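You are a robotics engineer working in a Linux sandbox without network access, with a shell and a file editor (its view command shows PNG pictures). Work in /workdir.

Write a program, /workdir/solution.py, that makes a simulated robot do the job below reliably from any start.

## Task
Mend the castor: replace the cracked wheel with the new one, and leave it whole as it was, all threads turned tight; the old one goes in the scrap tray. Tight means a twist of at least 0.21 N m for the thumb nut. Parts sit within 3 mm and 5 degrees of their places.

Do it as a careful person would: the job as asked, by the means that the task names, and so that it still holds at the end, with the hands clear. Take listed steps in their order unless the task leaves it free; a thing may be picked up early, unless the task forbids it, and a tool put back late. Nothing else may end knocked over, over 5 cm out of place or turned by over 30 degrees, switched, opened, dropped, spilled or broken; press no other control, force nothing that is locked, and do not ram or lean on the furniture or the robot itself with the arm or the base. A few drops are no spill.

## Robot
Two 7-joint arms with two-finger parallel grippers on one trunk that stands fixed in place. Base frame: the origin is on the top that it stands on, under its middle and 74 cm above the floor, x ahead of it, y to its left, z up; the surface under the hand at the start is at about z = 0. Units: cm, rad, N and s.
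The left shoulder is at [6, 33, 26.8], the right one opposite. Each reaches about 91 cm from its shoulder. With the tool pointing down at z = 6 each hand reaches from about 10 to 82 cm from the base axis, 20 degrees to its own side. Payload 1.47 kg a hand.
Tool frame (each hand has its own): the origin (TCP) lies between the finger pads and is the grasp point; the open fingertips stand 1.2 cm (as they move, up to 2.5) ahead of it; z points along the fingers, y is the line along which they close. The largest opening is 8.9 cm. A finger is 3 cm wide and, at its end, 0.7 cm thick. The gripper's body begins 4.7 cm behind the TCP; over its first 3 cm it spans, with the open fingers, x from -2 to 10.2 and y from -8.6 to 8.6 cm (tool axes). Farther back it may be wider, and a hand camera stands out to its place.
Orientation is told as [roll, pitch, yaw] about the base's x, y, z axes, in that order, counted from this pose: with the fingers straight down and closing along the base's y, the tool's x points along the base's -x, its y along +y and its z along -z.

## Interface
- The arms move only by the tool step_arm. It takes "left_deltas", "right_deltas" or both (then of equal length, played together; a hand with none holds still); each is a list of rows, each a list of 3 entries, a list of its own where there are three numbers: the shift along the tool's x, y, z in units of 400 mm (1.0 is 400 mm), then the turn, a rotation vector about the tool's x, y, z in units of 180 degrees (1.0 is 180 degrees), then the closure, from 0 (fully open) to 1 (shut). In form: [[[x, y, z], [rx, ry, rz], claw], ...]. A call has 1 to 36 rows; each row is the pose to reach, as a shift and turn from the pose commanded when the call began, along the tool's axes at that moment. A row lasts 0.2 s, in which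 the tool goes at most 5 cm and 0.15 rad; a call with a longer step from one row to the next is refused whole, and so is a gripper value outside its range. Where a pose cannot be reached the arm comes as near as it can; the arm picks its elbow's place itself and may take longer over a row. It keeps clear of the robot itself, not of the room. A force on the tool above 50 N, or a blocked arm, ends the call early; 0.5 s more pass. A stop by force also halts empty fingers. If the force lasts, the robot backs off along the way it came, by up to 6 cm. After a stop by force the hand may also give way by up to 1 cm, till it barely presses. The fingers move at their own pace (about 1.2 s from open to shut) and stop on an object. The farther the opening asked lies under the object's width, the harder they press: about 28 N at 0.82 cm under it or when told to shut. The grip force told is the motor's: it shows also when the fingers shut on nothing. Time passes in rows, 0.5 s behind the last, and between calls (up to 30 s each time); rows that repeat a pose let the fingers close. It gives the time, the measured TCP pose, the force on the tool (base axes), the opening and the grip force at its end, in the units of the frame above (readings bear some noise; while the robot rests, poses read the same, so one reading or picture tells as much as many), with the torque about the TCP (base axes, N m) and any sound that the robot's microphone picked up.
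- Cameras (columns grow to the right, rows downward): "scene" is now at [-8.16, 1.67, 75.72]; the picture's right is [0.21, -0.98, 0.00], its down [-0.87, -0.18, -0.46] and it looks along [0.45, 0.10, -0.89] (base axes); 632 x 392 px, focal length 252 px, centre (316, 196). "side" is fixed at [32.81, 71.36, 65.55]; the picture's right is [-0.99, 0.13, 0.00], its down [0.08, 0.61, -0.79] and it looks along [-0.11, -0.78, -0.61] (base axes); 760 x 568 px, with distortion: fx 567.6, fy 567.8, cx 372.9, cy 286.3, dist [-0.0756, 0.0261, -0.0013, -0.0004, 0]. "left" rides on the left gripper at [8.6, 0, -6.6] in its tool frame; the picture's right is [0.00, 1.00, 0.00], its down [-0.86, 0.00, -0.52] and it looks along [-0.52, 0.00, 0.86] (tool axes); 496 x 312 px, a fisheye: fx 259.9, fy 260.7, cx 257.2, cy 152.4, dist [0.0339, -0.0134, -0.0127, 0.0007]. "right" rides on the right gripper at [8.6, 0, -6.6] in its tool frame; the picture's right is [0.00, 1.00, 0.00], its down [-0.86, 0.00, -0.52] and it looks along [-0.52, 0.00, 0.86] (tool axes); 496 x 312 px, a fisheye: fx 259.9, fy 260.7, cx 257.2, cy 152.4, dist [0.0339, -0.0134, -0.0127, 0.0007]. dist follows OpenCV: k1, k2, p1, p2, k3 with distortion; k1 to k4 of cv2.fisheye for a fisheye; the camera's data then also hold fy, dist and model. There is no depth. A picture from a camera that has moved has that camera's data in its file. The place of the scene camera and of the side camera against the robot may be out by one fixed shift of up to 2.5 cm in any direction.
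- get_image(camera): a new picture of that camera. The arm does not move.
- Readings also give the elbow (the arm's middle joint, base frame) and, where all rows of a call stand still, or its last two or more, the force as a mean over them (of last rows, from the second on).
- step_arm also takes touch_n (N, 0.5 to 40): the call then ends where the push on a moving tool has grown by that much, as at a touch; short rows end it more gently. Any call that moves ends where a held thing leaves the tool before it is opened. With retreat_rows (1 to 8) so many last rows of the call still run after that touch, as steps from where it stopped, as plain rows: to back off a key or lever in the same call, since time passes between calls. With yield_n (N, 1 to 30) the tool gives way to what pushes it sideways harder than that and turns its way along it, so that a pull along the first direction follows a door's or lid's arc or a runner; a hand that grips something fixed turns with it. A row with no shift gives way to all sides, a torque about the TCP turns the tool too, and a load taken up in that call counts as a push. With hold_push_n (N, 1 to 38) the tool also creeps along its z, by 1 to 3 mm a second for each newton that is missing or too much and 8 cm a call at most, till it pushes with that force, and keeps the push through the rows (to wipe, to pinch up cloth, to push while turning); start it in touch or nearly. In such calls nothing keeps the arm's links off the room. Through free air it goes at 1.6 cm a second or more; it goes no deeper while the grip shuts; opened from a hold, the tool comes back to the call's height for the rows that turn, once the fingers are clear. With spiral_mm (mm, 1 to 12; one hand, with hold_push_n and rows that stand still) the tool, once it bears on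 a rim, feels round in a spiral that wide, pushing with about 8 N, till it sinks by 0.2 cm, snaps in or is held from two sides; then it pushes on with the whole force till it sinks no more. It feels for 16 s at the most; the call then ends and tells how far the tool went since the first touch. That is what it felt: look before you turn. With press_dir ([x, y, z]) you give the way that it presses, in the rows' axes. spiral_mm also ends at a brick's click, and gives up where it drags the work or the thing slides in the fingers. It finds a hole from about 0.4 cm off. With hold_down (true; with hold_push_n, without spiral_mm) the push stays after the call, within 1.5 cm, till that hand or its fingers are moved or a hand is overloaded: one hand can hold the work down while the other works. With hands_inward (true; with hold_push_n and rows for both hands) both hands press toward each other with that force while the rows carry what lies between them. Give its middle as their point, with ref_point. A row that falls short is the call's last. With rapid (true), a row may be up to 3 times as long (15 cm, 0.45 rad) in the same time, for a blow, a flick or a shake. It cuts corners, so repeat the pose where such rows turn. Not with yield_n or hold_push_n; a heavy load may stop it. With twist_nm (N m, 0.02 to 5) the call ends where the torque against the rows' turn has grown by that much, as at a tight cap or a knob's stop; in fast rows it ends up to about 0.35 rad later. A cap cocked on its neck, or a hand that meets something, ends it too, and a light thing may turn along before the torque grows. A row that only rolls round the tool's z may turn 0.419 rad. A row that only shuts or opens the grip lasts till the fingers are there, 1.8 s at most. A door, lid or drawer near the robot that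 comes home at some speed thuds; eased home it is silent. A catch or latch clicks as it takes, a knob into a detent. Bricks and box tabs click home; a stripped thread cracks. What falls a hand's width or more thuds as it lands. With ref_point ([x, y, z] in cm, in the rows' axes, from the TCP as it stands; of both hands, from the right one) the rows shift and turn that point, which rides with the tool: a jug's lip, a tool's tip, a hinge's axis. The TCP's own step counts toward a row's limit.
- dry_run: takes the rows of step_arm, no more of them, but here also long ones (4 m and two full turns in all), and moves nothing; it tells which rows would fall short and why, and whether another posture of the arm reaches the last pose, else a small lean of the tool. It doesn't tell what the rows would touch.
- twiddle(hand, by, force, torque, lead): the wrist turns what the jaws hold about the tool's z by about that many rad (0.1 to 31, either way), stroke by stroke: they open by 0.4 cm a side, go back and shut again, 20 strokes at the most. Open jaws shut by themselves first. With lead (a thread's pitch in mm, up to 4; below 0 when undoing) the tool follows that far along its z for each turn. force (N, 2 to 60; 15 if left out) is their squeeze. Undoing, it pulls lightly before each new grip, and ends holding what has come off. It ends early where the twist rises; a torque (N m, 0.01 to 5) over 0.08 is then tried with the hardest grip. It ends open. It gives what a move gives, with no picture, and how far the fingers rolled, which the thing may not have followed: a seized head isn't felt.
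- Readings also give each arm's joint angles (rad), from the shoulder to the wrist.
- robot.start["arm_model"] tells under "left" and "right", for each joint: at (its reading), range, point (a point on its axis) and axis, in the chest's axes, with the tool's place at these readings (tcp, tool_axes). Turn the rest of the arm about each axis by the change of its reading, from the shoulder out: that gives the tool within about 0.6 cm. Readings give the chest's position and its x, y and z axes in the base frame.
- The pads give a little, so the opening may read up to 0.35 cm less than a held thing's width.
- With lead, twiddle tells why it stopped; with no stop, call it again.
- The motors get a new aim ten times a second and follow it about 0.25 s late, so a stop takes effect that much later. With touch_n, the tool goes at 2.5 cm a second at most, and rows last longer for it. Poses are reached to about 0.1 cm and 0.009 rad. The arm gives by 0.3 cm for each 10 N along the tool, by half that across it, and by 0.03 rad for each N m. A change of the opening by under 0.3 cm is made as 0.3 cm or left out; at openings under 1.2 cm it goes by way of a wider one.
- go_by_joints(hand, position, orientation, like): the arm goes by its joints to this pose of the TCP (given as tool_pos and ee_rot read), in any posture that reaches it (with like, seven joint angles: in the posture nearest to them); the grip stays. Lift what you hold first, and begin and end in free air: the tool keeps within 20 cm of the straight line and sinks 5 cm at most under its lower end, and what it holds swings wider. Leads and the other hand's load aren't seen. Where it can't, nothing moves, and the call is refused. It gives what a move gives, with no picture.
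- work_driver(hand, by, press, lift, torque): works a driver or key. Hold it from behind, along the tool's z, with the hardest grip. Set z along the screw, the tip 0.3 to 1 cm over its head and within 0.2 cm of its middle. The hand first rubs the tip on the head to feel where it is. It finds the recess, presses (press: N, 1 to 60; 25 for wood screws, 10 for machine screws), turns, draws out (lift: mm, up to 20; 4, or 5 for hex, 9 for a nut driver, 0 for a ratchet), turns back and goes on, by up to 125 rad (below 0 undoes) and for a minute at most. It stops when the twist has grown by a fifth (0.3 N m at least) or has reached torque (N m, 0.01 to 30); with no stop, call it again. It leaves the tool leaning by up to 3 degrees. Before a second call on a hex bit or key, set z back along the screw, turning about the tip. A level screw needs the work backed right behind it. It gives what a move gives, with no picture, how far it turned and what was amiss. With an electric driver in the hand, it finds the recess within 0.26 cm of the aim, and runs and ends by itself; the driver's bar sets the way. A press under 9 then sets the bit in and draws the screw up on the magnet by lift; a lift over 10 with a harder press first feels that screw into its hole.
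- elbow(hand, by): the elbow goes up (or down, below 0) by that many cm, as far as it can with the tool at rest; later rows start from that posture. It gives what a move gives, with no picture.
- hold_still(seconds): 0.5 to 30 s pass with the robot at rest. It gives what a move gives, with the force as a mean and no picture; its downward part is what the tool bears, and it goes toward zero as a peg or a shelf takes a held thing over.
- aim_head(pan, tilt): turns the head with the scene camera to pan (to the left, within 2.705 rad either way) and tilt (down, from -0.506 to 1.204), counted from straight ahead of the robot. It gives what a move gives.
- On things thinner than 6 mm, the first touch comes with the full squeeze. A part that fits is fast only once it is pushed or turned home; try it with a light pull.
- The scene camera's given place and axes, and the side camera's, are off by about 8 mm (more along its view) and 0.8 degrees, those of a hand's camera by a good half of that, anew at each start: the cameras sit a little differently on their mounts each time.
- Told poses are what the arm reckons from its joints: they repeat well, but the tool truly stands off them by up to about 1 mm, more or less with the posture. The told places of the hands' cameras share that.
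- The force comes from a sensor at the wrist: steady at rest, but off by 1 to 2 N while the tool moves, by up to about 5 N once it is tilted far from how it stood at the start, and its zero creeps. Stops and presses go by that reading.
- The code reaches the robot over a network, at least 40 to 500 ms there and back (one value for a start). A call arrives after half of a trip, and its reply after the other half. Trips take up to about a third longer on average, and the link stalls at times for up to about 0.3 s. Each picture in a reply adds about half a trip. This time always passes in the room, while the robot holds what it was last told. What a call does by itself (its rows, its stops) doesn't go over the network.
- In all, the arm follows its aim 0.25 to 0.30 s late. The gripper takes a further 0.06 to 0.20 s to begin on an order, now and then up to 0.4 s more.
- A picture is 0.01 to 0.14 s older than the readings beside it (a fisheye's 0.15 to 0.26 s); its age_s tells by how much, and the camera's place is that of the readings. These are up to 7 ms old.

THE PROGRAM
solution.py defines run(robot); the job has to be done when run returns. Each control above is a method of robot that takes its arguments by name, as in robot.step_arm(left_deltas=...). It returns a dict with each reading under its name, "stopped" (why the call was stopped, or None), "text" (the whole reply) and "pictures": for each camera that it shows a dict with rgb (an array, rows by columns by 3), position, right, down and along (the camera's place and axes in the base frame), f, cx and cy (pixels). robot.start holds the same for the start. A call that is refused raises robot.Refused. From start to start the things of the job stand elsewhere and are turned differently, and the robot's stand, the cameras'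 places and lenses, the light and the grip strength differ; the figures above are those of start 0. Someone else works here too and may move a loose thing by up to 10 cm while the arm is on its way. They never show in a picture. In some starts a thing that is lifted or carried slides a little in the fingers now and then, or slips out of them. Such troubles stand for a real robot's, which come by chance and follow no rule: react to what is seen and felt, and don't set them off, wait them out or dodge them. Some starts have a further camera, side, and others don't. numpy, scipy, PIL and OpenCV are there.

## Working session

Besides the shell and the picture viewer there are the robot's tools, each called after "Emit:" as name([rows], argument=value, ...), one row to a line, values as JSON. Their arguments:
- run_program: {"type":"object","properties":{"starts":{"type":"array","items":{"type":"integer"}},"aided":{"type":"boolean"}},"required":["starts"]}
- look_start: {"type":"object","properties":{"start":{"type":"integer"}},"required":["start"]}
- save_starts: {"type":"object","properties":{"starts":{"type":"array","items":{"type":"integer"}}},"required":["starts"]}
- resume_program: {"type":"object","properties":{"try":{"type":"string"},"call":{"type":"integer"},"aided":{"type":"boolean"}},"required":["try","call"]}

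Start 0 reads:
clock: 0.0
left_tool_pos: [37.12, 12.4, 40.3]
left_ee_rot: [0.0, 0.0, 0.0]
left_contact_force: [0.1, 0.0, 0.0]
left_moment: [0.0, 0.01, 0.01]
left_finger_gap: 8.87
left_finger_force: 0.0
left_joint angles: [0.888, -0.333, -0.237, 1.864, -0.077, 1.602, -2.48]
left_elbow: [3.89, 37.5, 56.19]
right_tool_pos: [34.54, -18.36, 34.77]
right_ee_rot: [0.0, 0.002, 0.0]
right_contact_force: [-0.1, 0.0, -0.1]
right_moment: [0.01, -0.02, 0.0]
right_finger_gap: 8.87
right_finger_force: 0.0
right_joint angles: [1.072, -0.6, -0.422, 2.182, -0.234, 1.52, -2.414]
right_elbow: [1.9, -45.11, 53.69]
chest position: [0.01, -0.02, 26.79]
chest axes: [[1.0, 0.0, 0.0], [0.0, 1.0, 0.0], [0.0, 0.0, 1.0]]
head pan, tilt: [0.209, 1.091]
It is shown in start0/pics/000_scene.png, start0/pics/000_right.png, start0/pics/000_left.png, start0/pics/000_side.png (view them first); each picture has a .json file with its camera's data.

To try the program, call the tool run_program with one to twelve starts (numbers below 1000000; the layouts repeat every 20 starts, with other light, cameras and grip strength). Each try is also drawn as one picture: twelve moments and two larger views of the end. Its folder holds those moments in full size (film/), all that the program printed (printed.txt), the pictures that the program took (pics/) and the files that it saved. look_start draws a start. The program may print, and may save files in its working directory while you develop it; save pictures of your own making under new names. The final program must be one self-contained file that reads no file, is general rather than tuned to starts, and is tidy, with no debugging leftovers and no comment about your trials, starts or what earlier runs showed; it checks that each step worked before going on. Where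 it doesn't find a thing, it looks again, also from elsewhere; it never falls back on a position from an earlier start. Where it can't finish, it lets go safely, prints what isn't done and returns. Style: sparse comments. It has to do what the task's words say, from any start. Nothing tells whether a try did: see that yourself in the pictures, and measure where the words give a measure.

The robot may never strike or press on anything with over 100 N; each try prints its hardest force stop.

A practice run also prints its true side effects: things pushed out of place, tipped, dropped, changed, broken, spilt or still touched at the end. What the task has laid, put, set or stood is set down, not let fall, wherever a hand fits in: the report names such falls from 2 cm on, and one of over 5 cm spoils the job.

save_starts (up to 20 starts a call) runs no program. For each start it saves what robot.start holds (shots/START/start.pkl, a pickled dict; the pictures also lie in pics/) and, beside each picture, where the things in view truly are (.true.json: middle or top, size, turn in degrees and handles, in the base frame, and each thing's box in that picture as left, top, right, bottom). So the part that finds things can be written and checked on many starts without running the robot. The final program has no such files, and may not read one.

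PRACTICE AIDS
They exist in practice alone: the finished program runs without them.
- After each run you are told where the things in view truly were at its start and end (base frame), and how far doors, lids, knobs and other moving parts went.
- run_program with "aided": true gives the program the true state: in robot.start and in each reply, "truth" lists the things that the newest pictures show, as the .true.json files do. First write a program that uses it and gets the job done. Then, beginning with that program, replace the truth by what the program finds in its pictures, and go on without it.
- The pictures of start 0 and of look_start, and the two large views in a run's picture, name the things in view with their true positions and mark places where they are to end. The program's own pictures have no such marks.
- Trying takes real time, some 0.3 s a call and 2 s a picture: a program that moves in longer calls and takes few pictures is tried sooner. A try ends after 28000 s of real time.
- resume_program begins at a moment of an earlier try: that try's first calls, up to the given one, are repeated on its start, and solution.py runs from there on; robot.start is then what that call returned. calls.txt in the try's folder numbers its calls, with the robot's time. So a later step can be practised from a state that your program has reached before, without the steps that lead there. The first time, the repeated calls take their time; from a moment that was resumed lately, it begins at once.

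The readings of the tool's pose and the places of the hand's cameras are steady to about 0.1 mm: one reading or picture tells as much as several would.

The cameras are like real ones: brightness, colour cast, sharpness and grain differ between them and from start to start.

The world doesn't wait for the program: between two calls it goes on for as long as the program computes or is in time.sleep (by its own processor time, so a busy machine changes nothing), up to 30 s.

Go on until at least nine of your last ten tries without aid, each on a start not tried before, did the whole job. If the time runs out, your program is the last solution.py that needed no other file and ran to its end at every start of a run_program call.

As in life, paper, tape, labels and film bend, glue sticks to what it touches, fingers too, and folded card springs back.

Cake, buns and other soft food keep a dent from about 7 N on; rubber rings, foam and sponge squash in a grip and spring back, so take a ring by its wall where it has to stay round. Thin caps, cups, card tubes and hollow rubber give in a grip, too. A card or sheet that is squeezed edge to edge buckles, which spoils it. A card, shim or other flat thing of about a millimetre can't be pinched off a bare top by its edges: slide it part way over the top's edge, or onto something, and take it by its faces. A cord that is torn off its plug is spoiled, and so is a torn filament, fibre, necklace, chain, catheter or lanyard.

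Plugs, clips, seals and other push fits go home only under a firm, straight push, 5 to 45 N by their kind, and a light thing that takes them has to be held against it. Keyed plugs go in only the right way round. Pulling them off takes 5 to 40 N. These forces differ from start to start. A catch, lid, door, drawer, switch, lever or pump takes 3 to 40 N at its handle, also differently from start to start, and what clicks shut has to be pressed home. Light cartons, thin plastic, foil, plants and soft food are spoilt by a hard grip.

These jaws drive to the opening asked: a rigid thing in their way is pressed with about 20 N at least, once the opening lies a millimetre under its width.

```bash
cd /workdir; ls -laR . | head -50; cat start0/pics/*.json; nproc; free -g
```

```text
.:
total 16
drwxr-xr-x  4 agent agent 4096 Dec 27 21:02 .
drwxr-xr-x 22 root  root  4096 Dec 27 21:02 ..
drwxr-xr-x  2 agent agent 4096 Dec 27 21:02 pics
drwxr-xr-x  3 agent agent 4096 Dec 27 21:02 start0

./pics:
total 8
drwxr-xr-x 2 agent agent 4096 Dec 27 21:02 .
drwxr-xr-x 4 agent agent 4096 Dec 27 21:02 ..

./start0:
total 12
drwxr-xr-x 3 agent agent 4096 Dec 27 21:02 .
drwxr-xr-x 4 agent agent 4096 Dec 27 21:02 ..
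drwxr-xr-x 2 agent agent 4096 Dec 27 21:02 pics

./start0/pics:
total 1312
drwxr-xr-x 2 agent agent   4096 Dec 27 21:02 .
drwxr-xr-x 3 agent agent   4096 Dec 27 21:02 ..
-rw-r--r-- 1 agent agent    271 Jan  1  1970 000_left.json
-rw-r--r-- 1 agent agent 170989 Jan  1  1970 000_left.png
-rw-r--r-- 1 agent agent    270 Jan  1  1970 000_right.json
-rw-r--r-- 1 agent agent 250568 Jan  1  1970 000_right.png
-rw-r--r-- 1 agent agent    194 Jan  1  1970 000_scene.json
-rw-r--r-- 1 agent agent 400017 Jan  1  1970 000_scene.png
-rw-r--r-- 1 agent agent    275 Jan  1  1970 000_side.json
-rw-r--r-- 1 agent agent 488097 Jan  1  1970 000_side.png
{"position": [28.54, 12.38, 46.94], "right": [-0.0002, 1.0, -0.0003], "down": [0.8564, 0.0003, 0.5162], "along": [0.5162, -0.0002, -0.8564], "f": 259.9, "cx": 257.2, "cy": 152.4, "fy": 260.7, "dist": [0.0339, -0.0134, -0.0127, 0.0007], "model": "fisheye", "age_s": 0.172}{"position": [25.89, -18.29, 41.41], "right": [0.0004, 1.0, 0.0005], "down": [0.8574, -0.0007, 0.5146], "along": [0.5146, 0.0003, -0.8574], "f": 259.9, "cx": 257.2, "cy": 152.4, "fy": 260.7, "dist": [0.0339, -0.0134, -0.0127, 0.0007], "model": "fisheye", "age_s": 0.216}{"position": [-8.16, 1.67, 75.72], "right": [0.2082, -0.9781, 0.0], "down": [-0.8677, -0.1847, -0.4616], "along": [0.4515, 0.0961, -0.8871], "f": 252.2, "cx": 316.0, "cy": 196.0, "age_s": 0.025}{"position": [32.81, 71.36, 65.55], "right": [-0.9909, 0.1344, 0.0], "down": [0.0823, 0.6065, -0.7908], "along": [-0.1063, -0.7836, -0.6121], "f": 567.6, "cx": 372.9, "cy": 286.3, "fy": 567.8, "dist": [-0.0756, 0.0261, -0.0013, -0.0004, 0], "model": "radial", "age_s": 0.036}2
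               total        used        free      shared  buff/cache   available
Mem:               3           0           3           0           0           3
Swap:              0           0           0
```

View /workdir/start0/pics/000_scene.png

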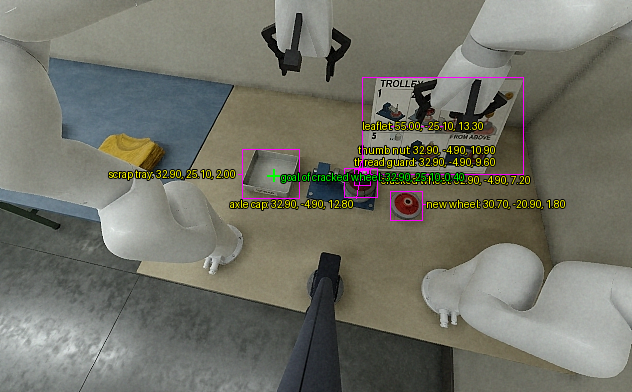

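View /workdir/start0/pics/000_right.png

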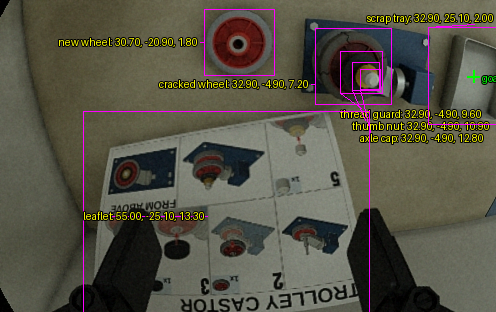

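View /workdir/start0/pics/000_left.png

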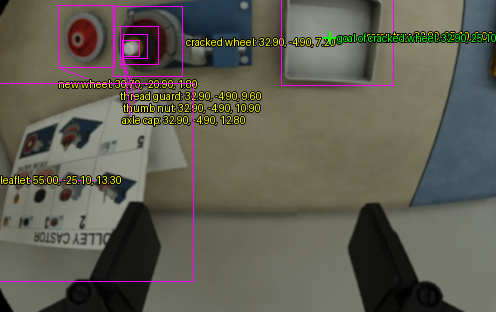

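View /workdir/start0/pics/000_side.png

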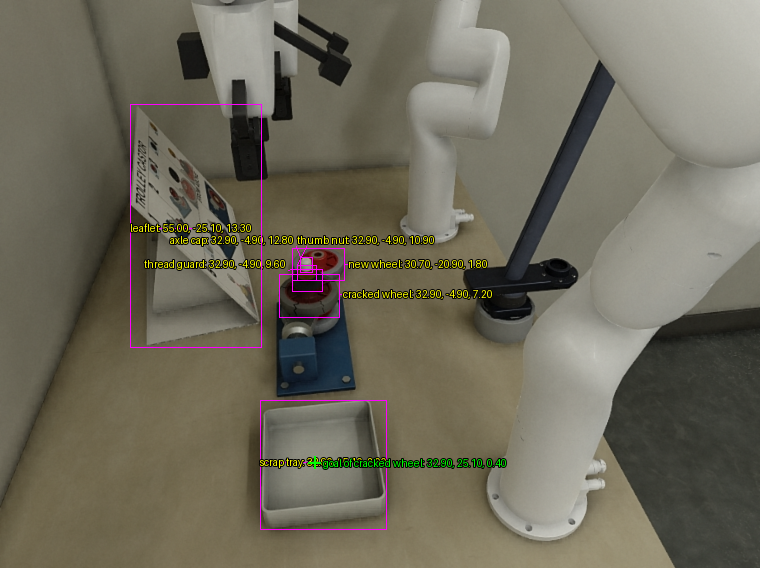

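Emit:
save_starts(starts=[0,1,2,3,4,5,6,7,8,9,10,11,12,13,14,15,16,17,18,19])

```text
shots/0: start.pkl, pics/000_scene.true.json, pics/000_right.true.json, pics/000_left.true.json, pics/000_side.true.json
shots/1: start.pkl, pics/000_scene.true.json, pics/000_right.true.json, pics/000_left.true.json, pics/000_side.true.json
shots/2: start.pkl, pics/000_scene.true.json, pics/000_right.true.json, pics/000_left.true.json, pics/000_side.true.json
shots/3: start.pkl, pics/000_scene.true.json, pics/000_right.true.json, pics/000_left.true.json, pics/000_side.true.json
shots/4: start.pkl, pics/000_scene.true.json, pics/000_right.true.json, pics/000_left.true.json, pics/000_side.true.json
shots/5: start.pkl, pics/000_scene.true.json, pics/000_right.true.json, pics/000_left.true.json, pics/000_side.true.json
shots/6: start.pkl, pics/000_scene.true.json, pics/000_right.true.json, pics/000_left.true.json, pics/000_side.true.json
shots/7: start.pkl, pics/000_scene.true.json, pics/000_right.true.json, pics/000_left.true.json, pics/000_side.true.json
shots/8: start.pkl, pics/000_scene.true.json, pics/000_right.true.json, pics/000_left.true.json, pics/000_side.true.json
shots/9: start.pkl, pics/000_scene.true.json, pics/000_right.true.json, pics/000_left.true.json, pics/000_side.true.json
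shots/10: start.pkl, pics/000_scene.true.json, pics/000_right.true.json, pics/000_left.true.json, pics/000_side.true.json
shots/11: start.pkl, pics/000_scene.true.json, pics/000_right.true.json, pics/000_left.true.json, pics/000_side.true.json
shots/12: start.pkl, pics/000_scene.true.json, pics/000_right.true.json, pics/000_left.true.json, pics/000_side.true.json
shots/13: start.pkl, pics/000_scene.true.json, pics/000_right.true.json, pics/000_left.true.json, pics/000_side.true.json
shots/14: start.pkl, pics/000_scene.true.json, pics/000_right.true.json, pics/000_left.true.json, pics/000_side.true.json
shots/15: start.pkl, pics/000_scene.true.json, pics/000_right.true.json, pics/000_left.true.json, pics/000_side.true.json
shots/16: start.pkl, pics/000_scene.true.json, pics/000_right.true.json, pics/000_left.true.json, pics/000_side.true.json
shots/17: start.pkl, pics/000_scene.true.json, pics/000_right.true.json, pics/000_left.true.json, pics/000_side.true.json
shots/18: start.pkl, pics/000_scene.true.json, pics/000_right.true.json, pics/000_left.true.json, pics/000_side.true.json
shots/19: start.pkl, pics/000_scene.true.json, pics/000_right.true.json, pics/000_left.true.json, pics/000_side.true.json
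```

```bash
cd /workdir; ls shots/0 shots/0/pics; cat shots/0/pics/000_scene.true.json; echo; python3 -c "
import pickle
d=pickle.load(open('shots/0/start.pkl','rb'))
for k,v in d.items():
    if k=='pictures':
        for c,p in v.items(): print(c,{a:(b if a!='rgb' else b.shape) for a,b in p.items()})
    else: print(k,':',v)
"; python3 -c "import cv2,scipy,numpy,sys;print(cv2.__version__,scipy.__version__,numpy.__version__,sys.version)"; pip list 2>/dev/null
```

```text
shots/0:
pics
start.pkl

shots/0/pics:
000_left.json
000_left.png
000_left.true.json
000_right.json
000_right.png
000_right.true.json
000_scene.json
000_scene.png
000_scene.true.json
000_side.json
000_side.png
000_side.true.json
{"time_s": 0.0, "things": [{"name": "new wheel", "centre": [30.7, -20.9, 1.8], "size": [10.0, 10.0, 3.6], "yaw": 149.0, "tilt": 0, "foot_top_z": [0.0, 3.6], "box": [390, 191, 422, 220]}, {"name": "thread guard", "centre": [32.9, -4.9, 9.6], "size": [5.0, 5.0, 1.0], "yaw": -90.0, "tilt": 0, "foot_top_z": [9.1, 10.1], "box": [354, 169, 370, 185]}, {"name": "thumb nut", "centre": [32.9, -4.9, 10.9], "size": [3.0, 3.0, 1.6], "yaw": -90.0, "tilt": 0, "foot_top_z": [10.1, 11.7], "box": [358, 170, 368, 179]}, {"name": "axle cap", "centre": [32.9, -4.9, 12.8], "size": [1.8, 1.8, 1.8], "yaw": -90.0, "tilt": 0, "foot_top_z": [11.9, 13.7], "box": [360, 168, 367, 176]}, {"name": "cracked wheel", "centre": [32.9, -4.9, 7.2], "size": [10.0, 10.0, 3.6], "yaw": -90.0, "tilt": 0, "foot_top_z": [5.4, 9.0], "box": [344, 168, 377, 197]}, {"name": "castor scrap", "top": [32.9, 25.1, 0.4], "size": [15.4, 14.4], "yaw": -90.0}, {"name": "leaflet", "centre": [55.0, -25.1, 13.3], "size": [42.0, 19.3, 26.5], "yaw": -80.0, "tilt": 0, "foot_top_z": [0.0, 26.5], "box": [362, 77, 523, 174]}, {"name": "scrap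 tray", "centre": [32.9, 25.1, 2.0], "size": [16.0, 15.0, 4.0], "yaw": -90.0, "tilt": 0, "foot_top_z": [0.0, 4.0], "box": [242, 149, 299, 198]}]}
stopped : None
text : clock: 0.0
left_tool_pos: [37.12, 12.4, 40.3]
left_ee_rot: [0.0, 0.0, 0.0]
left_contact_force: [0.1, 0.0, 0.0]
left_moment: [0.0, 0.01, 0.01]
left_finger_gap: 8.87
left_finger_force: 0.0
left_joint angles: [0.888, -0.333, -0.237, 1.864, -0.077, 1.602, -2.48]
left_elbow: [3.89, 37.5, 56.19]
right_tool_pos: [34.54, -18.36, 34.77]
right_ee_rot: [0.0, 0.002, 0.0]
right_contact_force: [-0.1, 0.0, -0.1]
right_moment: [0.01, -0.02, 0.0]
right_finger_gap: 8.87
right_finger_force: 0.0
right_joint angles: [1.072, -0.6, -0.422, 2.182, -0.234, 1.52, -2.414]
right_elbow: [1.9, -45.11, 53.69]
chest position: [0.01, -0.02, 26.79]
chest axes: [[1.0, 0.0, 0.0], [0.0, 1.0, 0.0], [0.0, 0.0, 1.0]]
head pan, tilt: [0.209, 1.091]
clock : 0.0
left_tool_pos : [37.12, 12.4, 40.3]
left_ee_rot : [0.0, 0.0, 0.0]
left_contact_force : [0.1, 0.0, 0.0]
left_moment : [0.0, 0.01, 0.01]
left_finger_gap : 8.87
left_finger_force : 0.0
left_joint angles : [0.888, -0.333, -0.237, 1.864, -0.077, 1.602, -2.48]
left_elbow : [3.89, 37.5, 56.19]
right_tool_pos : [34.54, -18.36, 34.77]
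right_ee_rot : [0.0, 0.002, 0.0]
right_contact_force : [-0.1, 0.0, -0.1]
right_moment : [0.01, -0.02, 0.0]
right_finger_gap : 8.87
right_finger_force : 0.0
right_joint angles : [1.072, -0.6, -0.422, 2.182, -0.234, 1.52, -2.414]
right_elbow : [1.9, -45.11, 53.69]
chest position : [0.01, -0.02, 26.79]
chest axes : [[1.0, 0.0, 0.0], [0.0, 1.0, 0.0], [0.0, 0.0, 1.0]]
head pan, tilt : [0.209, 1.091]
scene {'position': array([-8.16,  1.67, 75.72]), 'right': array([ 0.2082, -0.9781,  0.    ]), 'down': array([-0.8677, -0.1847, -0.4616]), 'along': array([ 0.4515,  0.0961, -0.8871]), 'f': 252.2, 'cx': 316.0, 'cy': 196.0, 'age_s': 0.025, 'rgb': (392, 632, 3)}
right {'position': array([ 25.89, -18.29,  41.41]), 'right': array([4.e-04, 1.e+00, 5.e-04]), 'down': array([ 8.574e-01, -7.000e-04,  5.146e-01]), 'along': array([ 5.146e-01,  3.000e-04, -8.574e-01]), 'f': 259.9, 'cx': 257.2, 'cy': 152.4, 'fy': 260.7, 'dist': array([ 0.0339, -0.0134, -0.0127,  0.0007]), 'model': 'fisheye', 'age_s': 0.216, 'rgb': (312, 496, 3)}
left {'position': array([28.54, 12.38, 46.94]), 'right': array([-2.e-04,  1.e+00, -3.e-04]), 'down': array([8.564e-01, 3.000e-04, 5.162e-01]), 'along': array([ 5.162e-01, -2.000e-04, -8.564e-01]), 'f': 259.9, 'cx': 257.2, 'cy': 152.4, 'fy': 260.7, 'dist': array([ 0.0339, -0.0134, -0.0127,  0.0007]), 'model': 'fisheye', 'age_s': 0.172, 'rgb': (312, 496, 3)}
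side {'position': array([32.81, 71.36, 65.55]), 'right': array([-0.9909,  0.1344,  0.    ]), 'down': array([ 0.0823,  0.6065, -0.7908]), 'along': array([-0.1063, -0.7836, -0.6121]), 'f': 567.6, 'cx': 372.9, 'cy': 286.3, 'fy': 567.8, 'dist': array([-0.0756,  0.0261, -0.0013, -0.0004,  0.    ]), 'model': 'radial', 'age_s': 0.036, 'rgb': (568, 760, 3)}
arm_model : {'left': {'at': [0.8889, -0.33371, -0.23736, 1.86349, -0.07732, 1.60204, -2.47959], 'range': [[-3.05433, 3.05433], [-2.02458, 2.05949], [-3.05433, 3.05433], [-0.05236, 3.15905], [-3.05433, 3.05433], [-1.65806, 3.10669], [-3.05433, 3.05433]], 'point': [[6.0, 33.0, 0.0], [6.0, 33.0, 0.0], [-0.05, 40.45, 27.69], [3.95, 37.49, 29.36], [31.13, 17.08, 38.19], [31.13, 17.08, 38.19], [37.13, 12.4, 28.49]], 'axis': [[0.0, 0.0, -1.0], [0.7764, 0.6302, 0.0], [0.2065, -0.2544, -0.9448], [0.6146, 0.7851, -0.0771], [-0.7885, 0.6141, -0.0322], [0.6145, 0.789, 0.0001], [-0.0008, 0.0005, 1.0]], 'slides': [False, False, False, False, False, False, False], 'tcp': [37.14, 12.4, 13.51], 'tool_axes': [[-1.0, -0.0003, -0.0008], [-0.0003, 1.0, -0.0005], [0.0008, -0.0005, -1.0]]}, 'right': {'at': [1.07111, -0.5997, -0.42324, 2.18114, -0.23318, 1.52001, -2.41431], 'range': [[-3.05433, 3.05433], [-2.02458, 2.05949], [-3.05433, 3.05433], [-0.05236, 3.15905], [-3.05433, 3.05433], [-1.65806, 3.10669], [-3.05433, 3.05433]], 'point': [[6.0, -33.0, 0.0], [6.0, -33.0, 0.0], [-1.92, -47.51, 24.19], [1.86, -45.08, 26.89], [28.9, -23.42, 32.66], [28.9, -23.42, 32.66], [34.56, -18.36, 22.95]], 'axis': [[0.0, 0.0, 1.0], [-0.8777, 0.4791, 0.0], [-0.2704, -0.4954, 0.8255], [-0.6379, 0.7344, 0.2318], [0.7459, 0.6641, -0.0514], [-0.6649, 0.7469, 0.0009], [-0.0012, 0.0002, -1.0]], 'slides': [False, False, False, False, False, False, False], 'tcp': [34.54, -18.36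, 7.97], 'tool_axes': [[-1.0, -0.0001, 0.0012], [-0.0001, 1.0, 0.0002], [-0.0012, 0.0002, -1.0]]}}
4.12.0 1.16.1 2.3.5 3.13.15 (main, Aug  5 2026, 12:25:43) [GCC 15.3.0]
```

```bash
cd /workdir; python3 -c "
import json,glob
for s in range(20):
    seen={}
    for f in sorted(glob.glob(f'shots/{s}/pics/*.true.json')):
        d=json.load(open(f))
        if isinstance(d,dict): d=d.get('things',d)
        for t in d:
            seen[t['name']]=t
    print(s)
    for n,t in seen.items(): print('   ',{k:v for k,v in t.items() if k!='box'})
" | head -150
```

```text
0
    {'name': 'new wheel', 'centre': [30.7, -20.9, 1.8], 'size': [10.0, 10.0, 3.6], 'yaw': 149.0, 'tilt': 0, 'foot_top_z': [0.0, 3.6]}
    {'name': 'thread guard', 'centre': [32.9, -4.9, 9.6], 'size': [5.0, 5.0, 1.0], 'yaw': -90.0, 'tilt': 0, 'foot_top_z': [9.1, 10.1]}
    {'name': 'thumb nut', 'centre': [32.9, -4.9, 10.9], 'size': [3.0, 3.0, 1.6], 'yaw': -90.0, 'tilt': 0, 'foot_top_z': [10.1, 11.7]}
    {'name': 'axle cap', 'centre': [32.9, -4.9, 12.8], 'size': [1.8, 1.8, 1.8], 'yaw': -90.0, 'tilt': 0, 'foot_top_z': [11.9, 13.7]}
    {'name': 'cracked wheel', 'centre': [32.9, -4.9, 7.2], 'size': [10.0, 10.0, 3.6], 'yaw': -90.0, 'tilt': 0, 'foot_top_z': [5.4, 9.0]}
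    {'name': 'castor scrap', 'top': [32.9, 25.1, 0.4], 'size': [15.4, 14.4], 'yaw': -90.0}
    {'name': 'leaflet', 'centre': [55.0, -25.1, 13.3], 'size': [42.0, 19.3, 26.5], 'yaw': -80.0, 'tilt': 0, 'foot_top_z': [0.0, 26.5]}
    {'name': 'scrap tray', 'centre': [32.9, 25.1, 2.0], 'size': [16.0, 15.0, 4.0], 'yaw': -90.0, 'tilt': 0, 'foot_top_z': [0.0, 4.0]}
1
    {'name': 'new wheel', 'centre': [42.8, -23.0, 1.8], 'size': [10.0, 10.0, 3.6], 'yaw': -162.0, 'tilt': 0, 'foot_top_z': [0.0, 3.6]}
    {'name': 'thread guard', 'centre': [32.9, -4.9, 9.6], 'size': [5.0, 5.0, 1.0], 'yaw': -90.0, 'tilt': 0, 'foot_top_z': [9.1, 10.1]}
    {'name': 'thumb nut', 'centre': [32.9, -4.9, 10.9], 'size': [3.0, 3.0, 1.6], 'yaw': -90.0, 'tilt': 0, 'foot_top_z': [10.1, 11.7]}
    {'name': 'axle cap', 'centre': [32.9, -4.9, 12.8], 'size': [1.8, 1.8, 1.8], 'yaw': -90.0, 'tilt': 0, 'foot_top_z': [11.9, 13.7]}
    {'name': 'cracked wheel', 'centre': [32.9, -4.9, 7.2], 'size': [10.0, 10.0, 3.6], 'yaw': -90.0, 'tilt': 0, 'foot_top_z': [5.4, 9.0]}
    {'name': 'castor scrap', 'top': [32.9, 25.1, 0.4], 'size': [15.4, 14.4], 'yaw': -90.0}
    {'name': 'leaflet', 'centre': [62.4, -17.5, 13.3], 'size': [42.0, 19.3, 26.5], 'yaw': -90.0, 'tilt': 0, 'foot_top_z': [0.0, 26.5]}
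    {'name': 'scrap tray', 'centre': [32.9, 25.1, 2.0], 'size': [16.0, 15.0, 4.0], 'yaw': -90.0, 'tilt': 0, 'foot_top_z': [0.0, 4.0]}
2
    {'name': 'new wheel', 'centre': [33.2, -20.5, 1.8], 'size': [10.0, 10.0, 3.6], 'yaw': -167.0, 'tilt': 0, 'foot_top_z': [0.0, 3.6]}
    {'name': 'thread guard', 'centre': [27.9, -4.9, 9.6], 'size': [5.0, 5.0, 1.0], 'yaw': -90.0, 'tilt': 0, 'foot_top_z': [9.1, 10.1]}
    {'name': 'thumb nut', 'centre': [27.9, -4.9, 10.9], 'size': [3.0, 3.0, 1.6], 'yaw': -90.0, 'tilt': 0, 'foot_top_z': [10.1, 11.7]}
    {'name': 'axle cap', 'centre': [27.9, -4.9, 12.8], 'size': [1.8, 1.8, 1.8], 'yaw': -90.0, 'tilt': 0, 'foot_top_z': [11.9, 13.7]}
    {'name': 'cracked wheel', 'centre': [27.9, -4.9, 7.2], 'size': [10.0, 10.0, 3.6], 'yaw': -90.0, 'tilt': 0, 'foot_top_z': [5.4, 9.0]}
    {'name': 'castor scrap', 'top': [27.9, 25.1, 0.4], 'size': [15.4, 14.4], 'yaw': -90.0}
    {'name': 'leaflet', 'centre': [56.4, -15.3, 13.3], 'size': [42.0, 19.3, 26.5], 'yaw': -96.0, 'tilt': 0, 'foot_top_z': [0.0, 26.5]}
    {'name': 'scrap tray', 'centre': [27.9, 25.1, 2.0], 'size': [16.0, 15.0, 4.0], 'yaw': -90.0, 'tilt': 0, 'foot_top_z': [0.0, 4.0]}
3
    {'name': 'new wheel', 'centre': [31.2, -38.5, 1.8], 'size': [10.0, 10.0, 3.6], 'yaw': -40.0, 'tilt': 0, 'foot_top_z': [0.0, 3.6]}
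    {'name': 'thread guard', 'centre': [32.9, -4.9, 9.6], 'size': [5.0, 5.0, 1.0], 'yaw': -90.0, 'tilt': 0, 'foot_top_z': [9.1, 10.1]}
    {'name': 'thumb nut', 'centre': [32.9, -4.9, 10.9], 'size': [3.0, 3.0, 1.6], 'yaw': -90.0, 'tilt': 0, 'foot_top_z': [10.1, 11.7]}
    {'name': 'axle cap', 'centre': [32.9, -4.9, 12.8], 'size': [1.8, 1.8, 1.8], 'yaw': -90.0, 'tilt': 0, 'foot_top_z': [11.9, 13.7]}
    {'name': 'cracked wheel', 'centre': [32.9, -4.9, 7.2], 'size': [10.0, 10.0, 3.6], 'yaw': -90.0, 'tilt': 0, 'foot_top_z': [5.4, 9.0]}
    {'name': 'castor scrap', 'top': [32.9, 25.1, 0.4], 'size': [15.4, 14.4], 'yaw': -90.0}
    {'name': 'leaflet', 'centre': [55.2, -29.2, 13.3], 'size': [42.0, 19.3, 26.5], 'yaw': -90.0, 'tilt': 0, 'foot_top_z': [0.0, 26.5]}
    {'name': 'scrap tray', 'centre': [32.9, 25.1, 2.0], 'size': [16.0, 15.0, 4.0], 'yaw': -90.0, 'tilt': 0, 'foot_top_z': [0.0, 4.0]}
4
    {'name': 'new wheel', 'centre': [32.2, -22.6, 1.8], 'size': [10.0, 10.0, 3.6], 'yaw': -144.0, 'tilt': 0, 'foot_top_z': [0.0, 3.6]}
    {'name': 'thread guard', 'centre': [32.9, 10.1, 9.6], 'size': [5.0, 5.0, 1.0], 'yaw': -90.0, 'tilt': 0, 'foot_top_z': [9.1, 10.1]}
    {'name': 'thumb nut', 'centre': [32.9, 10.1, 10.9], 'size': [3.0, 3.0, 1.6], 'yaw': -90.0, 'tilt': 0, 'foot_top_z': [10.1, 11.7]}
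    {'name': 'axle cap', 'centre': [32.9, 10.1, 12.8], 'size': [1.8, 1.8, 1.8], 'yaw': -90.0, 'tilt': 0, 'foot_top_z': [11.9, 13.7]}
    {'name': 'cracked wheel', 'centre': [32.9, 10.1, 7.2], 'size': [10.0, 10.0, 3.6], 'yaw': -90.0, 'tilt': 0, 'foot_top_z': [5.4, 9.0]}
    {'name': 'castor scrap', 'top': [32.9, 40.1, 0.4], 'size': [15.4, 14.4], 'yaw': -90.0}
    {'name': 'leaflet', 'centre': [59.3, -2.4, 13.3], 'size': [42.0, 19.3, 26.5], 'yaw': -82.0, 'tilt': 0, 'foot_top_z': [0.0, 26.5]}
    {'name': 'scrap tray', 'centre': [32.9, 40.1, 2.0], 'size': [16.0, 15.0, 4.0], 'yaw': -90.0, 'tilt': 0, 'foot_top_z': [0.0, 4.0]}
5
    {'name': 'new wheel', 'centre': [12.0, -14.4, 1.8], 'size': [10.0, 10.0, 3.6], 'yaw': 117.0, 'tilt': 0, 'foot_top_z': [0.0, 3.6]}
    {'name': 'thread guard', 'centre': [27.9, -4.9, 9.6], 'size': [5.0, 5.0, 1.0], 'yaw': -90.0, 'tilt': 0, 'foot_top_z': [9.1, 10.1]}
    {'name': 'thumb nut', 'centre': [27.9, -4.9, 10.9], 'size': [3.0, 3.0, 1.6], 'yaw': -90.0, 'tilt': 0, 'foot_top_z': [10.1, 11.7]}
    {'name': 'axle cap', 'centre': [27.9, -4.9, 12.8], 'size': [1.8, 1.8, 1.8], 'yaw': -90.0, 'tilt': 0, 'foot_top_z': [11.9, 13.7]}
    {'name': 'cracked wheel', 'centre': [27.9, -4.9, 7.2], 'size': [10.0, 10.0, 3.6], 'yaw': -90.0, 'tilt': 0, 'foot_top_z': [5.4, 9.0]}
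    {'name': 'castor scrap', 'top': [27.9, 25.1, 0.4], 'size': [15.4, 14.4], 'yaw': -90.0}
    {'name': 'leaflet', 'centre': [50.2, -22.9, 13.3], 'size': [42.0, 19.3, 26.5], 'yaw': -92.0, 'tilt': 0, 'foot_top_z': [0.0, 26.5]}
    {'name': 'scrap tray', 'centre': [27.9, 25.1, 2.0], 'size': [16.0, 15.0, 4.0], 'yaw': -90.0, 'tilt': 0, 'foot_top_z': [0.0, 4.0]}
6
    {'name': 'new wheel', 'centre': [36.8, -16.4, 1.8], 'size': [10.0, 10.0, 3.6], 'yaw': -138.0, 'tilt': 0, 'foot_top_z': [0.0, 3.6]}
    {'name': 'thread guard', 'centre': [32.9, 5.1, 9.6], 'size': [5.0, 5.0, 1.0], 'yaw': -90.0, 'tilt': 0, 'foot_top_z': [9.1, 10.1]}
    {'name': 'thumb nut', 'centre': [32.9, 5.1, 10.9], 'size': [3.0, 3.0, 1.6], 'yaw': -90.0, 'tilt': 0, 'foot_top_z': [10.1, 11.7]}
    {'name': 'axle cap', 'centre': [32.9, 5.1, 12.8], 'size': [1.8, 1.8, 1.8], 'yaw': -90.0, 'tilt': 0, 'foot_top_z': [11.9, 13.7]}
    {'name': 'cracked wheel', 'centre': [32.9, 5.1, 7.2], 'size': [10.0, 10.0, 3.6], 'yaw': -90.0, 'tilt': 0, 'foot_top_z': [5.4, 9.0]}
    {'name': 'castor scrap', 'top': [32.9, 35.1, 0.4], 'size': [15.4, 14.4], 'yaw': -90.0}
    {'name': 'leaflet', 'centre': [63.3, -12.1, 13.3], 'size': [42.0, 19.3, 26.5], 'yaw': -90.0, 'tilt': 0, 'foot_top_z': [0.0, 26.5]}
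    {'name': 'scrap tray', 'centre': [32.9, 35.1, 2.0], 'size': [16.0, 15.0, 4.0], 'yaw': -90.0, 'tilt': 0, 'foot_top_z': [0.0, 4.0]}
7
    {'name': 'new wheel', 'centre': [16.1, -6.6, 1.8], 'size': [10.0, 10.0, 3.6], 'yaw': 82.0, 'tilt': 0, 'foot_top_z': [0.0, 3.6]}
    {'name': 'thread guard', 'centre': [27.9, 5.1, 9.6], 'size': [5.0, 5.0, 1.0], 'yaw': -90.0, 'tilt': 0, 'foot_top_z': [9.1, 10.1]}
    {'name': 'thumb nut', 'centre': [27.9, 5.1, 10.9], 'size': [3.0, 3.0, 1.6], 'yaw': -90.0, 'tilt': 0, 'foot_top_z': [10.1, 11.7]}
    {'name': 'axle cap', 'centre': [27.9, 5.1, 12.8], 'size': [1.8, 1.8, 1.8], 'yaw': -90.0, 'tilt': 0, 'foot_top_z': [11.9, 13.7]}
    {'name': 'cracked wheel', 'centre': [27.9, 5.1, 7.2], 'size': [10.0, 10.0, 3.6], 'yaw': -90.0, 'tilt': 0, 'foot_top_z': [5.4, 9.0]}
    {'name': 'castor scrap', 'top': [27.9, 35.1, 0.4], 'size': [15.4, 14.4], 'yaw': -90.0}
    {'name': 'leaflet', 'centre': [51.1, -5.3, 13.3], 'size': [42.0, 19.3, 26.5], 'yaw': -90.0, 'tilt': 0, 'foot_top_z': [0.0, 26.5]}
    {'name': 'scrap tray', 'centre': [27.9, 35.1, 2.0], 'size': [16.0, 15.0, 4.0], 'yaw': -90.0, 'tilt': 0, 'foot_top_z': [0.0, 4.0]}
8
    {'name': 'new wheel', 'centre': [30.6, -24.9, 1.8], 'size': [10.0, 10.0, 3.6], 'yaw': 114.0, 'tilt': 0, 'foot_top_z': [0.0, 3.6]}
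    {'name': 'thread guard', 'centre': [32.9, -4.9, 9.6], 'size': [5.0, 5.0, 1.0], 'yaw': -90.0, 'tilt': 0, 'foot_top_z': [9.1, 10.1]}
    {'name': 'thumb nut', 'centre': [32.9, -4.9, 10.9], 'size': [3.0, 3.0, 1.6], 'yaw': -90.0, 'tilt': 0, 'foot_top_z': [10.1, 11.7]}
    {'name': 'axle cap', 'centre': [32.9, -4.9, 12.8], 'size': [1.8, 1.8, 1.8], 'yaw': -90.0, 'tilt': 0, 'foot_top_z': [11.9, 13.7]}
    {'name': 'cracked wheel', 'centre': [32.9, -4.9, 7.2], 'size': [10.0, 10.0, 3.6], 'yaw': -90.0, 'tilt': 0, 'foot_top_z': [5.4, 9.0]}
    {'name': 'castor scrap', 'top': [32.9, 25.1, 0.4], 'size': [15.4, 14.4], 'yaw': -90.0}
    {'name': 'scrap tray', 'centre': [32.9, 25.1, 2.0], 'size': [16.0, 15.0, 4.0], 'yaw': -90.0, 'tilt': 0, 'foot_top_z': [0.0, 4.0]}
    {'name': 'leaflet', 'centre': [58.7, -6.4, 13.3], 'size': [42.0, 19.3, 26.5], 'yaw': -88.0, 'tilt': 0, 'foot_top_z': [0.0, 26.5]}
9
    {'name': 'new wheel', 'centre': [29.8, -26.0, 1.8], 'size': [10.0, 10.0, 3.6], 'yaw': 66.0, 'tilt': 0, 'foot_top_z': [0.0, 3.6]}
    {'name': 'thread guard', 'centre': [32.9, -4.9, 9.6], 'size': [5.0, 5.0, 1.0], 'yaw': -90.0, 'tilt': 0, 'foot_top_z': [9.1, 10.1]}
    {'name': 'thumb nut', 'centre': [32.9, -4.9, 10.9], 'size': [3.0, 3.0, 1.6], 'yaw': -90.0, 'tilt': 0, 'foot_top_z': [10.1, 11.7]}
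    {'name': 'axle cap', 'centre': [32.9, -4.9, 12.8], 'size': [1.8, 1.8, 1.8], 'yaw': -90.0, 'tilt': 0, 'foot_top_z': [11.9, 13.7]}
    {'name': 'cracked wheel', 'centre': [32.9, -4.9, 7.2], 'size': [10.0, 10.0, 3.6], 'yaw': -90.0, 'tilt': 0, 'foot_top_z': [5.4, 9.0]}
    {'name': 'castor scrap', 'top': [32.9, 25.1, 0.4], 'size': [15.4, 14.4], 'yaw': -90.0}
    {'name': 'scrap tray', 'centre': [32.9, 25.1, 2.0], 'size': [16.0, 15.0, 4.0], 'yaw': -90.0, 'tilt': 0, 'foot_top_z': [0.0, 4.0]}
    {'name': 'leaflet', 'centre': [59.3, -23.3, 13.3], 'size': [42.0, 19.3, 26.5], 'yaw': -101.0, 'tilt': 0, 'foot_top_z': [0.0, 26.5]}
10
    {'name': 'new wheel', 'centre': [32.4, -10.3, 1.8], 'size': [10.0, 10.0, 3.6], 'yaw': 144.0, 'tilt': 0, 'foot_top_z': [0.0, 3.6]}
    {'name': 'thread guard', 'centre': [27.9, 5.1, 9.6], 'size': [5.0, 5.0, 1.0], 'yaw': -90.0, 'tilt': 0, 'foot_top_z': [9.1, 10.1]}
    {'name': 'thumb nut', 'centre': [27.9, 5.1, 10.9], 'size': [3.0, 3.0, 1.6], 'yaw': -90.0, 'tilt': 0, 'foot_top_z': [10.1, 11.7]}
    {'name': 'axle cap', 'centre': [27.9, 5.1, 12.8], 'size': [1.8, 1.8, 1.8], 'yaw': -90.0, 'tilt': 0, 'foot_top_z': [11.9, 13.7]}
    {'name': 'cracked wheel', 'centre': [27.9, 5.1, 7.2], 'size': [10.0, 10.0, 3.6], 'yaw': -90.0, 'tilt': 0, 'foot_top_z': [5.4, 9.0]}
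    {'name': 'castor scrap', 'top': [27.9, 35.1, 0.4], 'size': [15.4, 14.4], 'yaw': -90.0}
    {'name': 'leaflet', 'centre': [53.2, -7.7, 13.3], 'size': [42.0, 19.3, 26.5], 'yaw': -86.0, 'tilt': 0, 'foot_top_z': [0.0, 26.5]}
    {'name': 'scrap tray', 'centre': [27.9, 35.1, 2.0], 'size': [16.0, 15.0, 4.0], 'yaw': -90.0, 'tilt': 0, 'foot_top_z': [0.0, 4.0]}
11
    {'name': 'new wheel', 'centre': [21.4, -26.7, 1.8], 'size': [10.0, 10.0, 3.6], 'yaw': 51.0, 'tilt': 0, 'foot_top_z': [0.0, 3.6]}
    {'name': 'thread guard', 'centre': [27.9, -9.9, 9.6], 'size': [5.0, 5.0, 1.0], 'yaw': -90.0, 'tilt': 0, 'foot_top_z': [9.1, 10.1]}
    {'name': 'thumb nut', 'centre': [27.9, -9.9, 10.9], 'size': [3.0, 3.0, 1.6], 'yaw': -90.0, 'tilt': 0, 'foot_top_z': [10.1, 11.7]}
    {'name': 'axle cap', 'centre': [27.9, -9.9, 12.8], 'size': [1.8, 1.8, 1.8], 'yaw': -90.0, 'tilt': 0, 'foot_top_z': [11.9, 13.7]}
    {'name': 'cracked wheel', 'centre': [27.9, -9.9, 7.2], 'size': [10.0, 10.0, 3.6], 'yaw': -90.0, 'tilt': 0, 'foot_top_z': [5.4, 9.0]}
    {'name': 'castor scrap', 'top': [27.9, 20.1, 0.4], 'size': [15.4, 14.4], 'yaw': -90.0}
    {'name': 'leaflet', 'centre': [55.5, -27.0, 13.3], 'size': [42.0, 19.3, 26.5], 'yaw': -91.0, 'tilt': 0, 'foot_top_z': [0.0, 26.5]}
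    {'name': 'scrap tray', 'centre': [27.9, 20.1, 2.0], 'size': [16.0, 15.0, 4.0], 'yaw': -90.0, 'tilt': 0, 'foot_top_z': [0.0, 4.0]}
12
    {'name': 'new wheel', 'centre': [28.1, -27.6, 1.8], 'size': [10.0, 10.0, 3.6], 'yaw': 8.0, 'tilt': 0, 'foot_top_z': [0.0, 3.6]}
    {'name': 'thread guard', 'centre': [22.9, -4.9, 9.6], 'size': [5.0, 5.0, 1.0], 'yaw': -90.0, 'tilt': 0, 'foot_top_z': [9.1, 10.1]}
    {'name': 'thumb nut', 'centre': [22.9, -4.9, 10.9], 'size': [3.0, 3.0, 1.6], 'yaw': -90.0, 'tilt': 0, 'foot_top_z': [10.1, 11.7]}
    {'name': 'axle cap', 'centre': [22.9, -4.9, 12.8], 'size': [1.8, 1.8, 1.8], 'yaw': -90.0, 'tilt': 0, 'foot_top_z': [11.9, 13.7]}
    {'name': 'cracked wheel', 'centre': [22.9, -4.9, 7.2], 'size': [10.0, 10.0, 3.6], 'yaw': -90.0, 'tilt': 0, 'foot_top_z': [5.4, 9.0]}
    {'name': 'castor scrap', 'top': [22.9, 25.1, 0.4], 'size': [15.4, 14.4], 'yaw': -90.0}
    {'name': 'leaflet', 'centre': [52.2, -21.2, 13.3], 'size': [42.0, 19.3, 26.5], 'yaw': -94.0, 'tilt': 0, 'foot_top_z': [0.0, 26.5]}
    {'name': 'scrap tray', 'centre': [22.9, 25.1, 2.0], 'size': [16.0, 15.0, 4.0], 'yaw': -90.0, 'tilt': 0, 'foot_top_z': [0.0, 4.0]}
13
    {'name': 'new wheel', 'centre': [37.4, -20.1, 1.8], 'size': [10.0, 10.0, 3.6], 'yaw': -107.0, 'tilt': 0, 'foot_top_z': [0.0, 3.6]}
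    {'name': 'thread guard', 'centre': [32.9, -4.9, 9.6], 'size': [5.0, 5.0, 1.0], 'yaw': -90.0, 'tilt': 0, 'foot_top_z': [9.1, 10.1]}
    {'name': 'thumb nut', 'centre': [32.9, -4.9, 10.9], 'size': [3.0, 3.0, 1.6], 'yaw': -90.0, 'tilt': 0, 'foot_top_z': [10.1, 11.7]}
    {'name': 'axle cap', 'centre': [32.9, -4.9, 12.8], 'size': [1.8, 1.8, 1.8], 'yaw': -90.0, 'tilt': 0, 'foot_top_z': [11.9, 13.7]}
    {'name': 'cracked wheel', 'centre': [32.9, -4.9, 7.2], 'size': [10.0, 10.0, 3.6], 'yaw': -90.0, 'tilt': 0, 'foot_top_z': [5.4, 9.0]}
    {'name': 'castor scrap', 'top': [32.9, 25.1, 0.4], 'size': [15.4, 14.4], 'yaw': -90.0}
    {'name': 'scrap tray', 'centre': [32.9, 25.1, 2.0], 'size': [16.0, 15.0, 4.0], 'yaw': -90.0, 'tilt': 0, 'foot_top_z': [0.0, 4.0]}
    {'name': 'leaflet', 'centre': [60.9, -20.4, 13.3], 'size': [42.0, 19.3, 26.5], 'yaw': -88.0, 'tilt': 0, 'foot_top_z': [0.0, 26.5]}
14
    {'name': 'new wheel', 'centre': [13.1, -17.5, 1.8], 'size': [10.0, 10.0, 3.6], 'yaw': 173.0, 'tilt': 0, 'foot_top_z': [0.0, 3.6]}
    {'name': 'thread guard', 'centre': [32.9, 5.1, 9.6], 'size': [5.0, 5.0, 1.0], 'yaw': -90.0, 'tilt': 0, 'foot_top_z': [9.1, 10.1]}
    {'name': 'thumb nut', 'centre': [32.9, 5.1, 10.9], 'size': [3.0, 3.0, 1.6], 'yaw': -90.0, 'tilt': 0, 'foot_top_z': [10.1, 11.7]}
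    {'name': 'axle cap', 'centre': [32.9, 5.1, 12.8], 'size': [1.8, 1.8, 1.8], 'yaw': -90.0, 'tilt': 0, 'foot_top_z': [11.9, 13.7]}
    {'name': 'cracked wheel', 'centre': [32.9, 5.1, 7.2], 'size': [10.0, 10.0, 3.6], 'yaw': -90.0, 'tilt': 0, 'foot_top_z': [5.4, 9.0]}
    {'name': 'castor scrap', 'top': [32.9, 35.1, 0.4], 'size': [15.4, 14.4], 'yaw': -90.0}
    {'name': 'leaflet', 'centre': [53.8, -0.2, 13.3], 'size': [42.0, 19.3, 26.5], 'yaw': -91.0, 'tilt': 0, 'foot_top_z': [0.0, 26.5]}
    {'name': 'scrap tray', 'centre': [32.9, 35.1, 2.0], 'size': [16.0, 15.0, 4.0], 'yaw': -90.0, 'tilt': 0, 'foot_top_z': [0.0, 4.0]}
15
    {'name': 'new wheel', 'centre': [20.7, -32.1, 1.8], 'size': [10.0, 10.0, 3.6], 'yaw': 143.0, 'tilt': 0, 'foot_top_z': [0.0, 3.6]}
    {'name': 'thread guard', 'centre': [27.9, 0.1, 9.6], 'size': [5.0, 5.0, 1.0], 'yaw': -90.0, 'tilt': 0, 'foot_top_z': [9.1, 10.1]}
    {'name': 'thumb nut', 'centre': [27.9, 0.1, 10.9], 'size': [3.0, 3.0, 1.6], 'yaw': -90.0, 'tilt': 0, 'foot_top_z': [10.1, 11.7]}
    {'name': 'axle cap', 'centre': [27.9, 0.1, 12.8], 'size': [1.8, 1.8, 1.8], 'yaw': -90.0, 'tilt': 0, 'foot_top_z': [11.9, 13.7]}
    {'name': 'cracked wheel', 'centre': [27.9, 0.1, 7.2], 'size': [10.0, 10.0, 3.6], 'yaw': -90.0, 'tilt': 0, 'foot_top_z': [5.4, 9.0]}
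    {'name': 'castor scrap', 'top': [27.9, 30.1, 0.4], 'size': [15.4, 14.4], 'yaw': -90.0}
    {'name': 'leaflet', 'centre': [55.7, -6.0, 13.3], 'size': [42.0, 19.3, 26.5], 'yaw': -88.0, 'tilt': 0, 'foot_top_z': [0.0, 26.5]}
    {'name': 'scrap tray', 'centre': [27.9, 30.1, 2.0], 'size': [16.0, 15.0, 4.0], 'yaw': -90.0, 'tilt': 0, 'foot_top_z': [0.0, 4.0]}
16
    {'name': 'new wheel', 'centre': [28.8, -25.8, 1.8], 'size': [10.0, 10.0, 3.6], 'yaw': -156.0, 'tilt': 0, 'foot_top_z': [0.0, 3.6]}
    {'name': 'thread guard', 'centre': [27.9, 0.1, 9.6], 'size': [5.0, 5.0, 1.0], 'yaw': -90.0, 'tilt': 0, 'foot_top_z': [9.1, 10.1]}
    {'name': 'thumb nut', 'centre': [27.9, 0.1, 10.9], 'size': [3.0, 3.0, 1.6], 'yaw': -90.0, 'tilt': 0, 'foot_top_z': [10.1, 11.7]}
    {'name': 'axle cap', 'centre': [27.9, 0.1, 12.8], 'size': [1.8, 1.8, 1.8], 'yaw': -90.0, 'tilt': 0, 'foot_top_z': [11.9, 13.7]}
    {'name': 'cracked wheel', 'centre': [27.9, 0.1, 7.2], 'size': [10.0, 10.0, 3.6], 'yaw': -90.0, 'tilt': 0, 'foot_top_z': [5.4, 9.0]}
```

```bash
cd /workdir; python3 -c "
import json,glob,pickle
for s in range(20):
    seen={}
    for f in sorted(glob.glob(f'shots/{s}/pics/*.true.json')):
        for t in json.load(open(f))['things']:
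            seen[t['name']]=t
    d=pickle.load(open(f'shots/{s}/start.pkl','rb'))
    print(s,'ax',seen['axle cap']['centre'][:2],'new',seen['new wheel']['centre'][:2],'tray',seen['scrap tray']['centre'][:2],'leaf',seen['leaflet']['centre'][:2],seen['leaflet']['yaw'],'L',d['left_tool_pos'],d['left_ee_rot'][2],'R',d['right_tool_pos'],d['right_ee_rot'][2],d['head pan, tilt'],d['chest position'],len(seen))
"
python3 -c "
import cv2,numpy as np
ims=[cv2.imread(f'shots/{s}/pics/000_scene.png') for s in range(20)]
print([i.shape for i in ims])
for k in range(2):
    sub=[cv2.resize(i,(632,392)) for i in ims[k*10:k*10+10]]+[np.zeros((392,632,3),np.uint8)]*2
    cv2.imwrite(f'/tmp/m{k}.png',np.vstack([np.hstack(sub[r*3:r*3+3]) for r in range(4)]))
"
```

```text
0 ax [32.9, -4.9] new [30.7, -20.9] tray [32.9, 25.1] leaf [55.0, -25.1] -80.0 L [37.12, 12.4, 40.3] 0.0 R [34.54, -18.36, 34.77] 0.0 [0.209, 1.091] [0.01, -0.02, 26.79] 8
1 ax [32.9, -4.9] new [42.8, -23.0] tray [32.9, 25.1] leaf [62.4, -17.5] -90.0 L [36.16, 15.07, 41.12] -0.002 R [34.87, -17.76, 35.93] 0.0 [0.11, 1.035] [-0.0, -0.02, 26.79] 8
[(392, 632, 3), (392, 632, 3), (392, 632, 3), (392, 632, 3), (392, 632, 3), (392, 632, 3), (392, 632, 3), (392, 632, 3), (392, 632, 3), (392, 632, 3), (392, 632, 3), (392, 632, 3), (392, 632, 3), (392, 632, 3), (392, 632, 3), (392, 632, 3), (392, 632, 3), (392, 632, 3), (392, 632, 3), (392, 632, 3)]Traceback (most recent call last):
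  File "<string>", line 9, in <module>
    print(s,'ax',seen['axle cap']['centre'][:2],'new',seen['new wheel']['centre'][:2],'tray',seen['scrap tray']['centre'][:2],'leaf',seen['leaflet']['centre'][:2],seen['leaflet']['yaw'],'L',d['left_tool_pos'],d['left_ee_rot'][2],'R',d['right_tool_pos'],d['right_ee_rot'][2],d['head pan, tilt'],d['chest position'],len(seen))
                                                                                                                                                                                                                                                                                  ~^^^^^^^^^^^^^^^^^^
KeyError: 'head pan, tilt'
```

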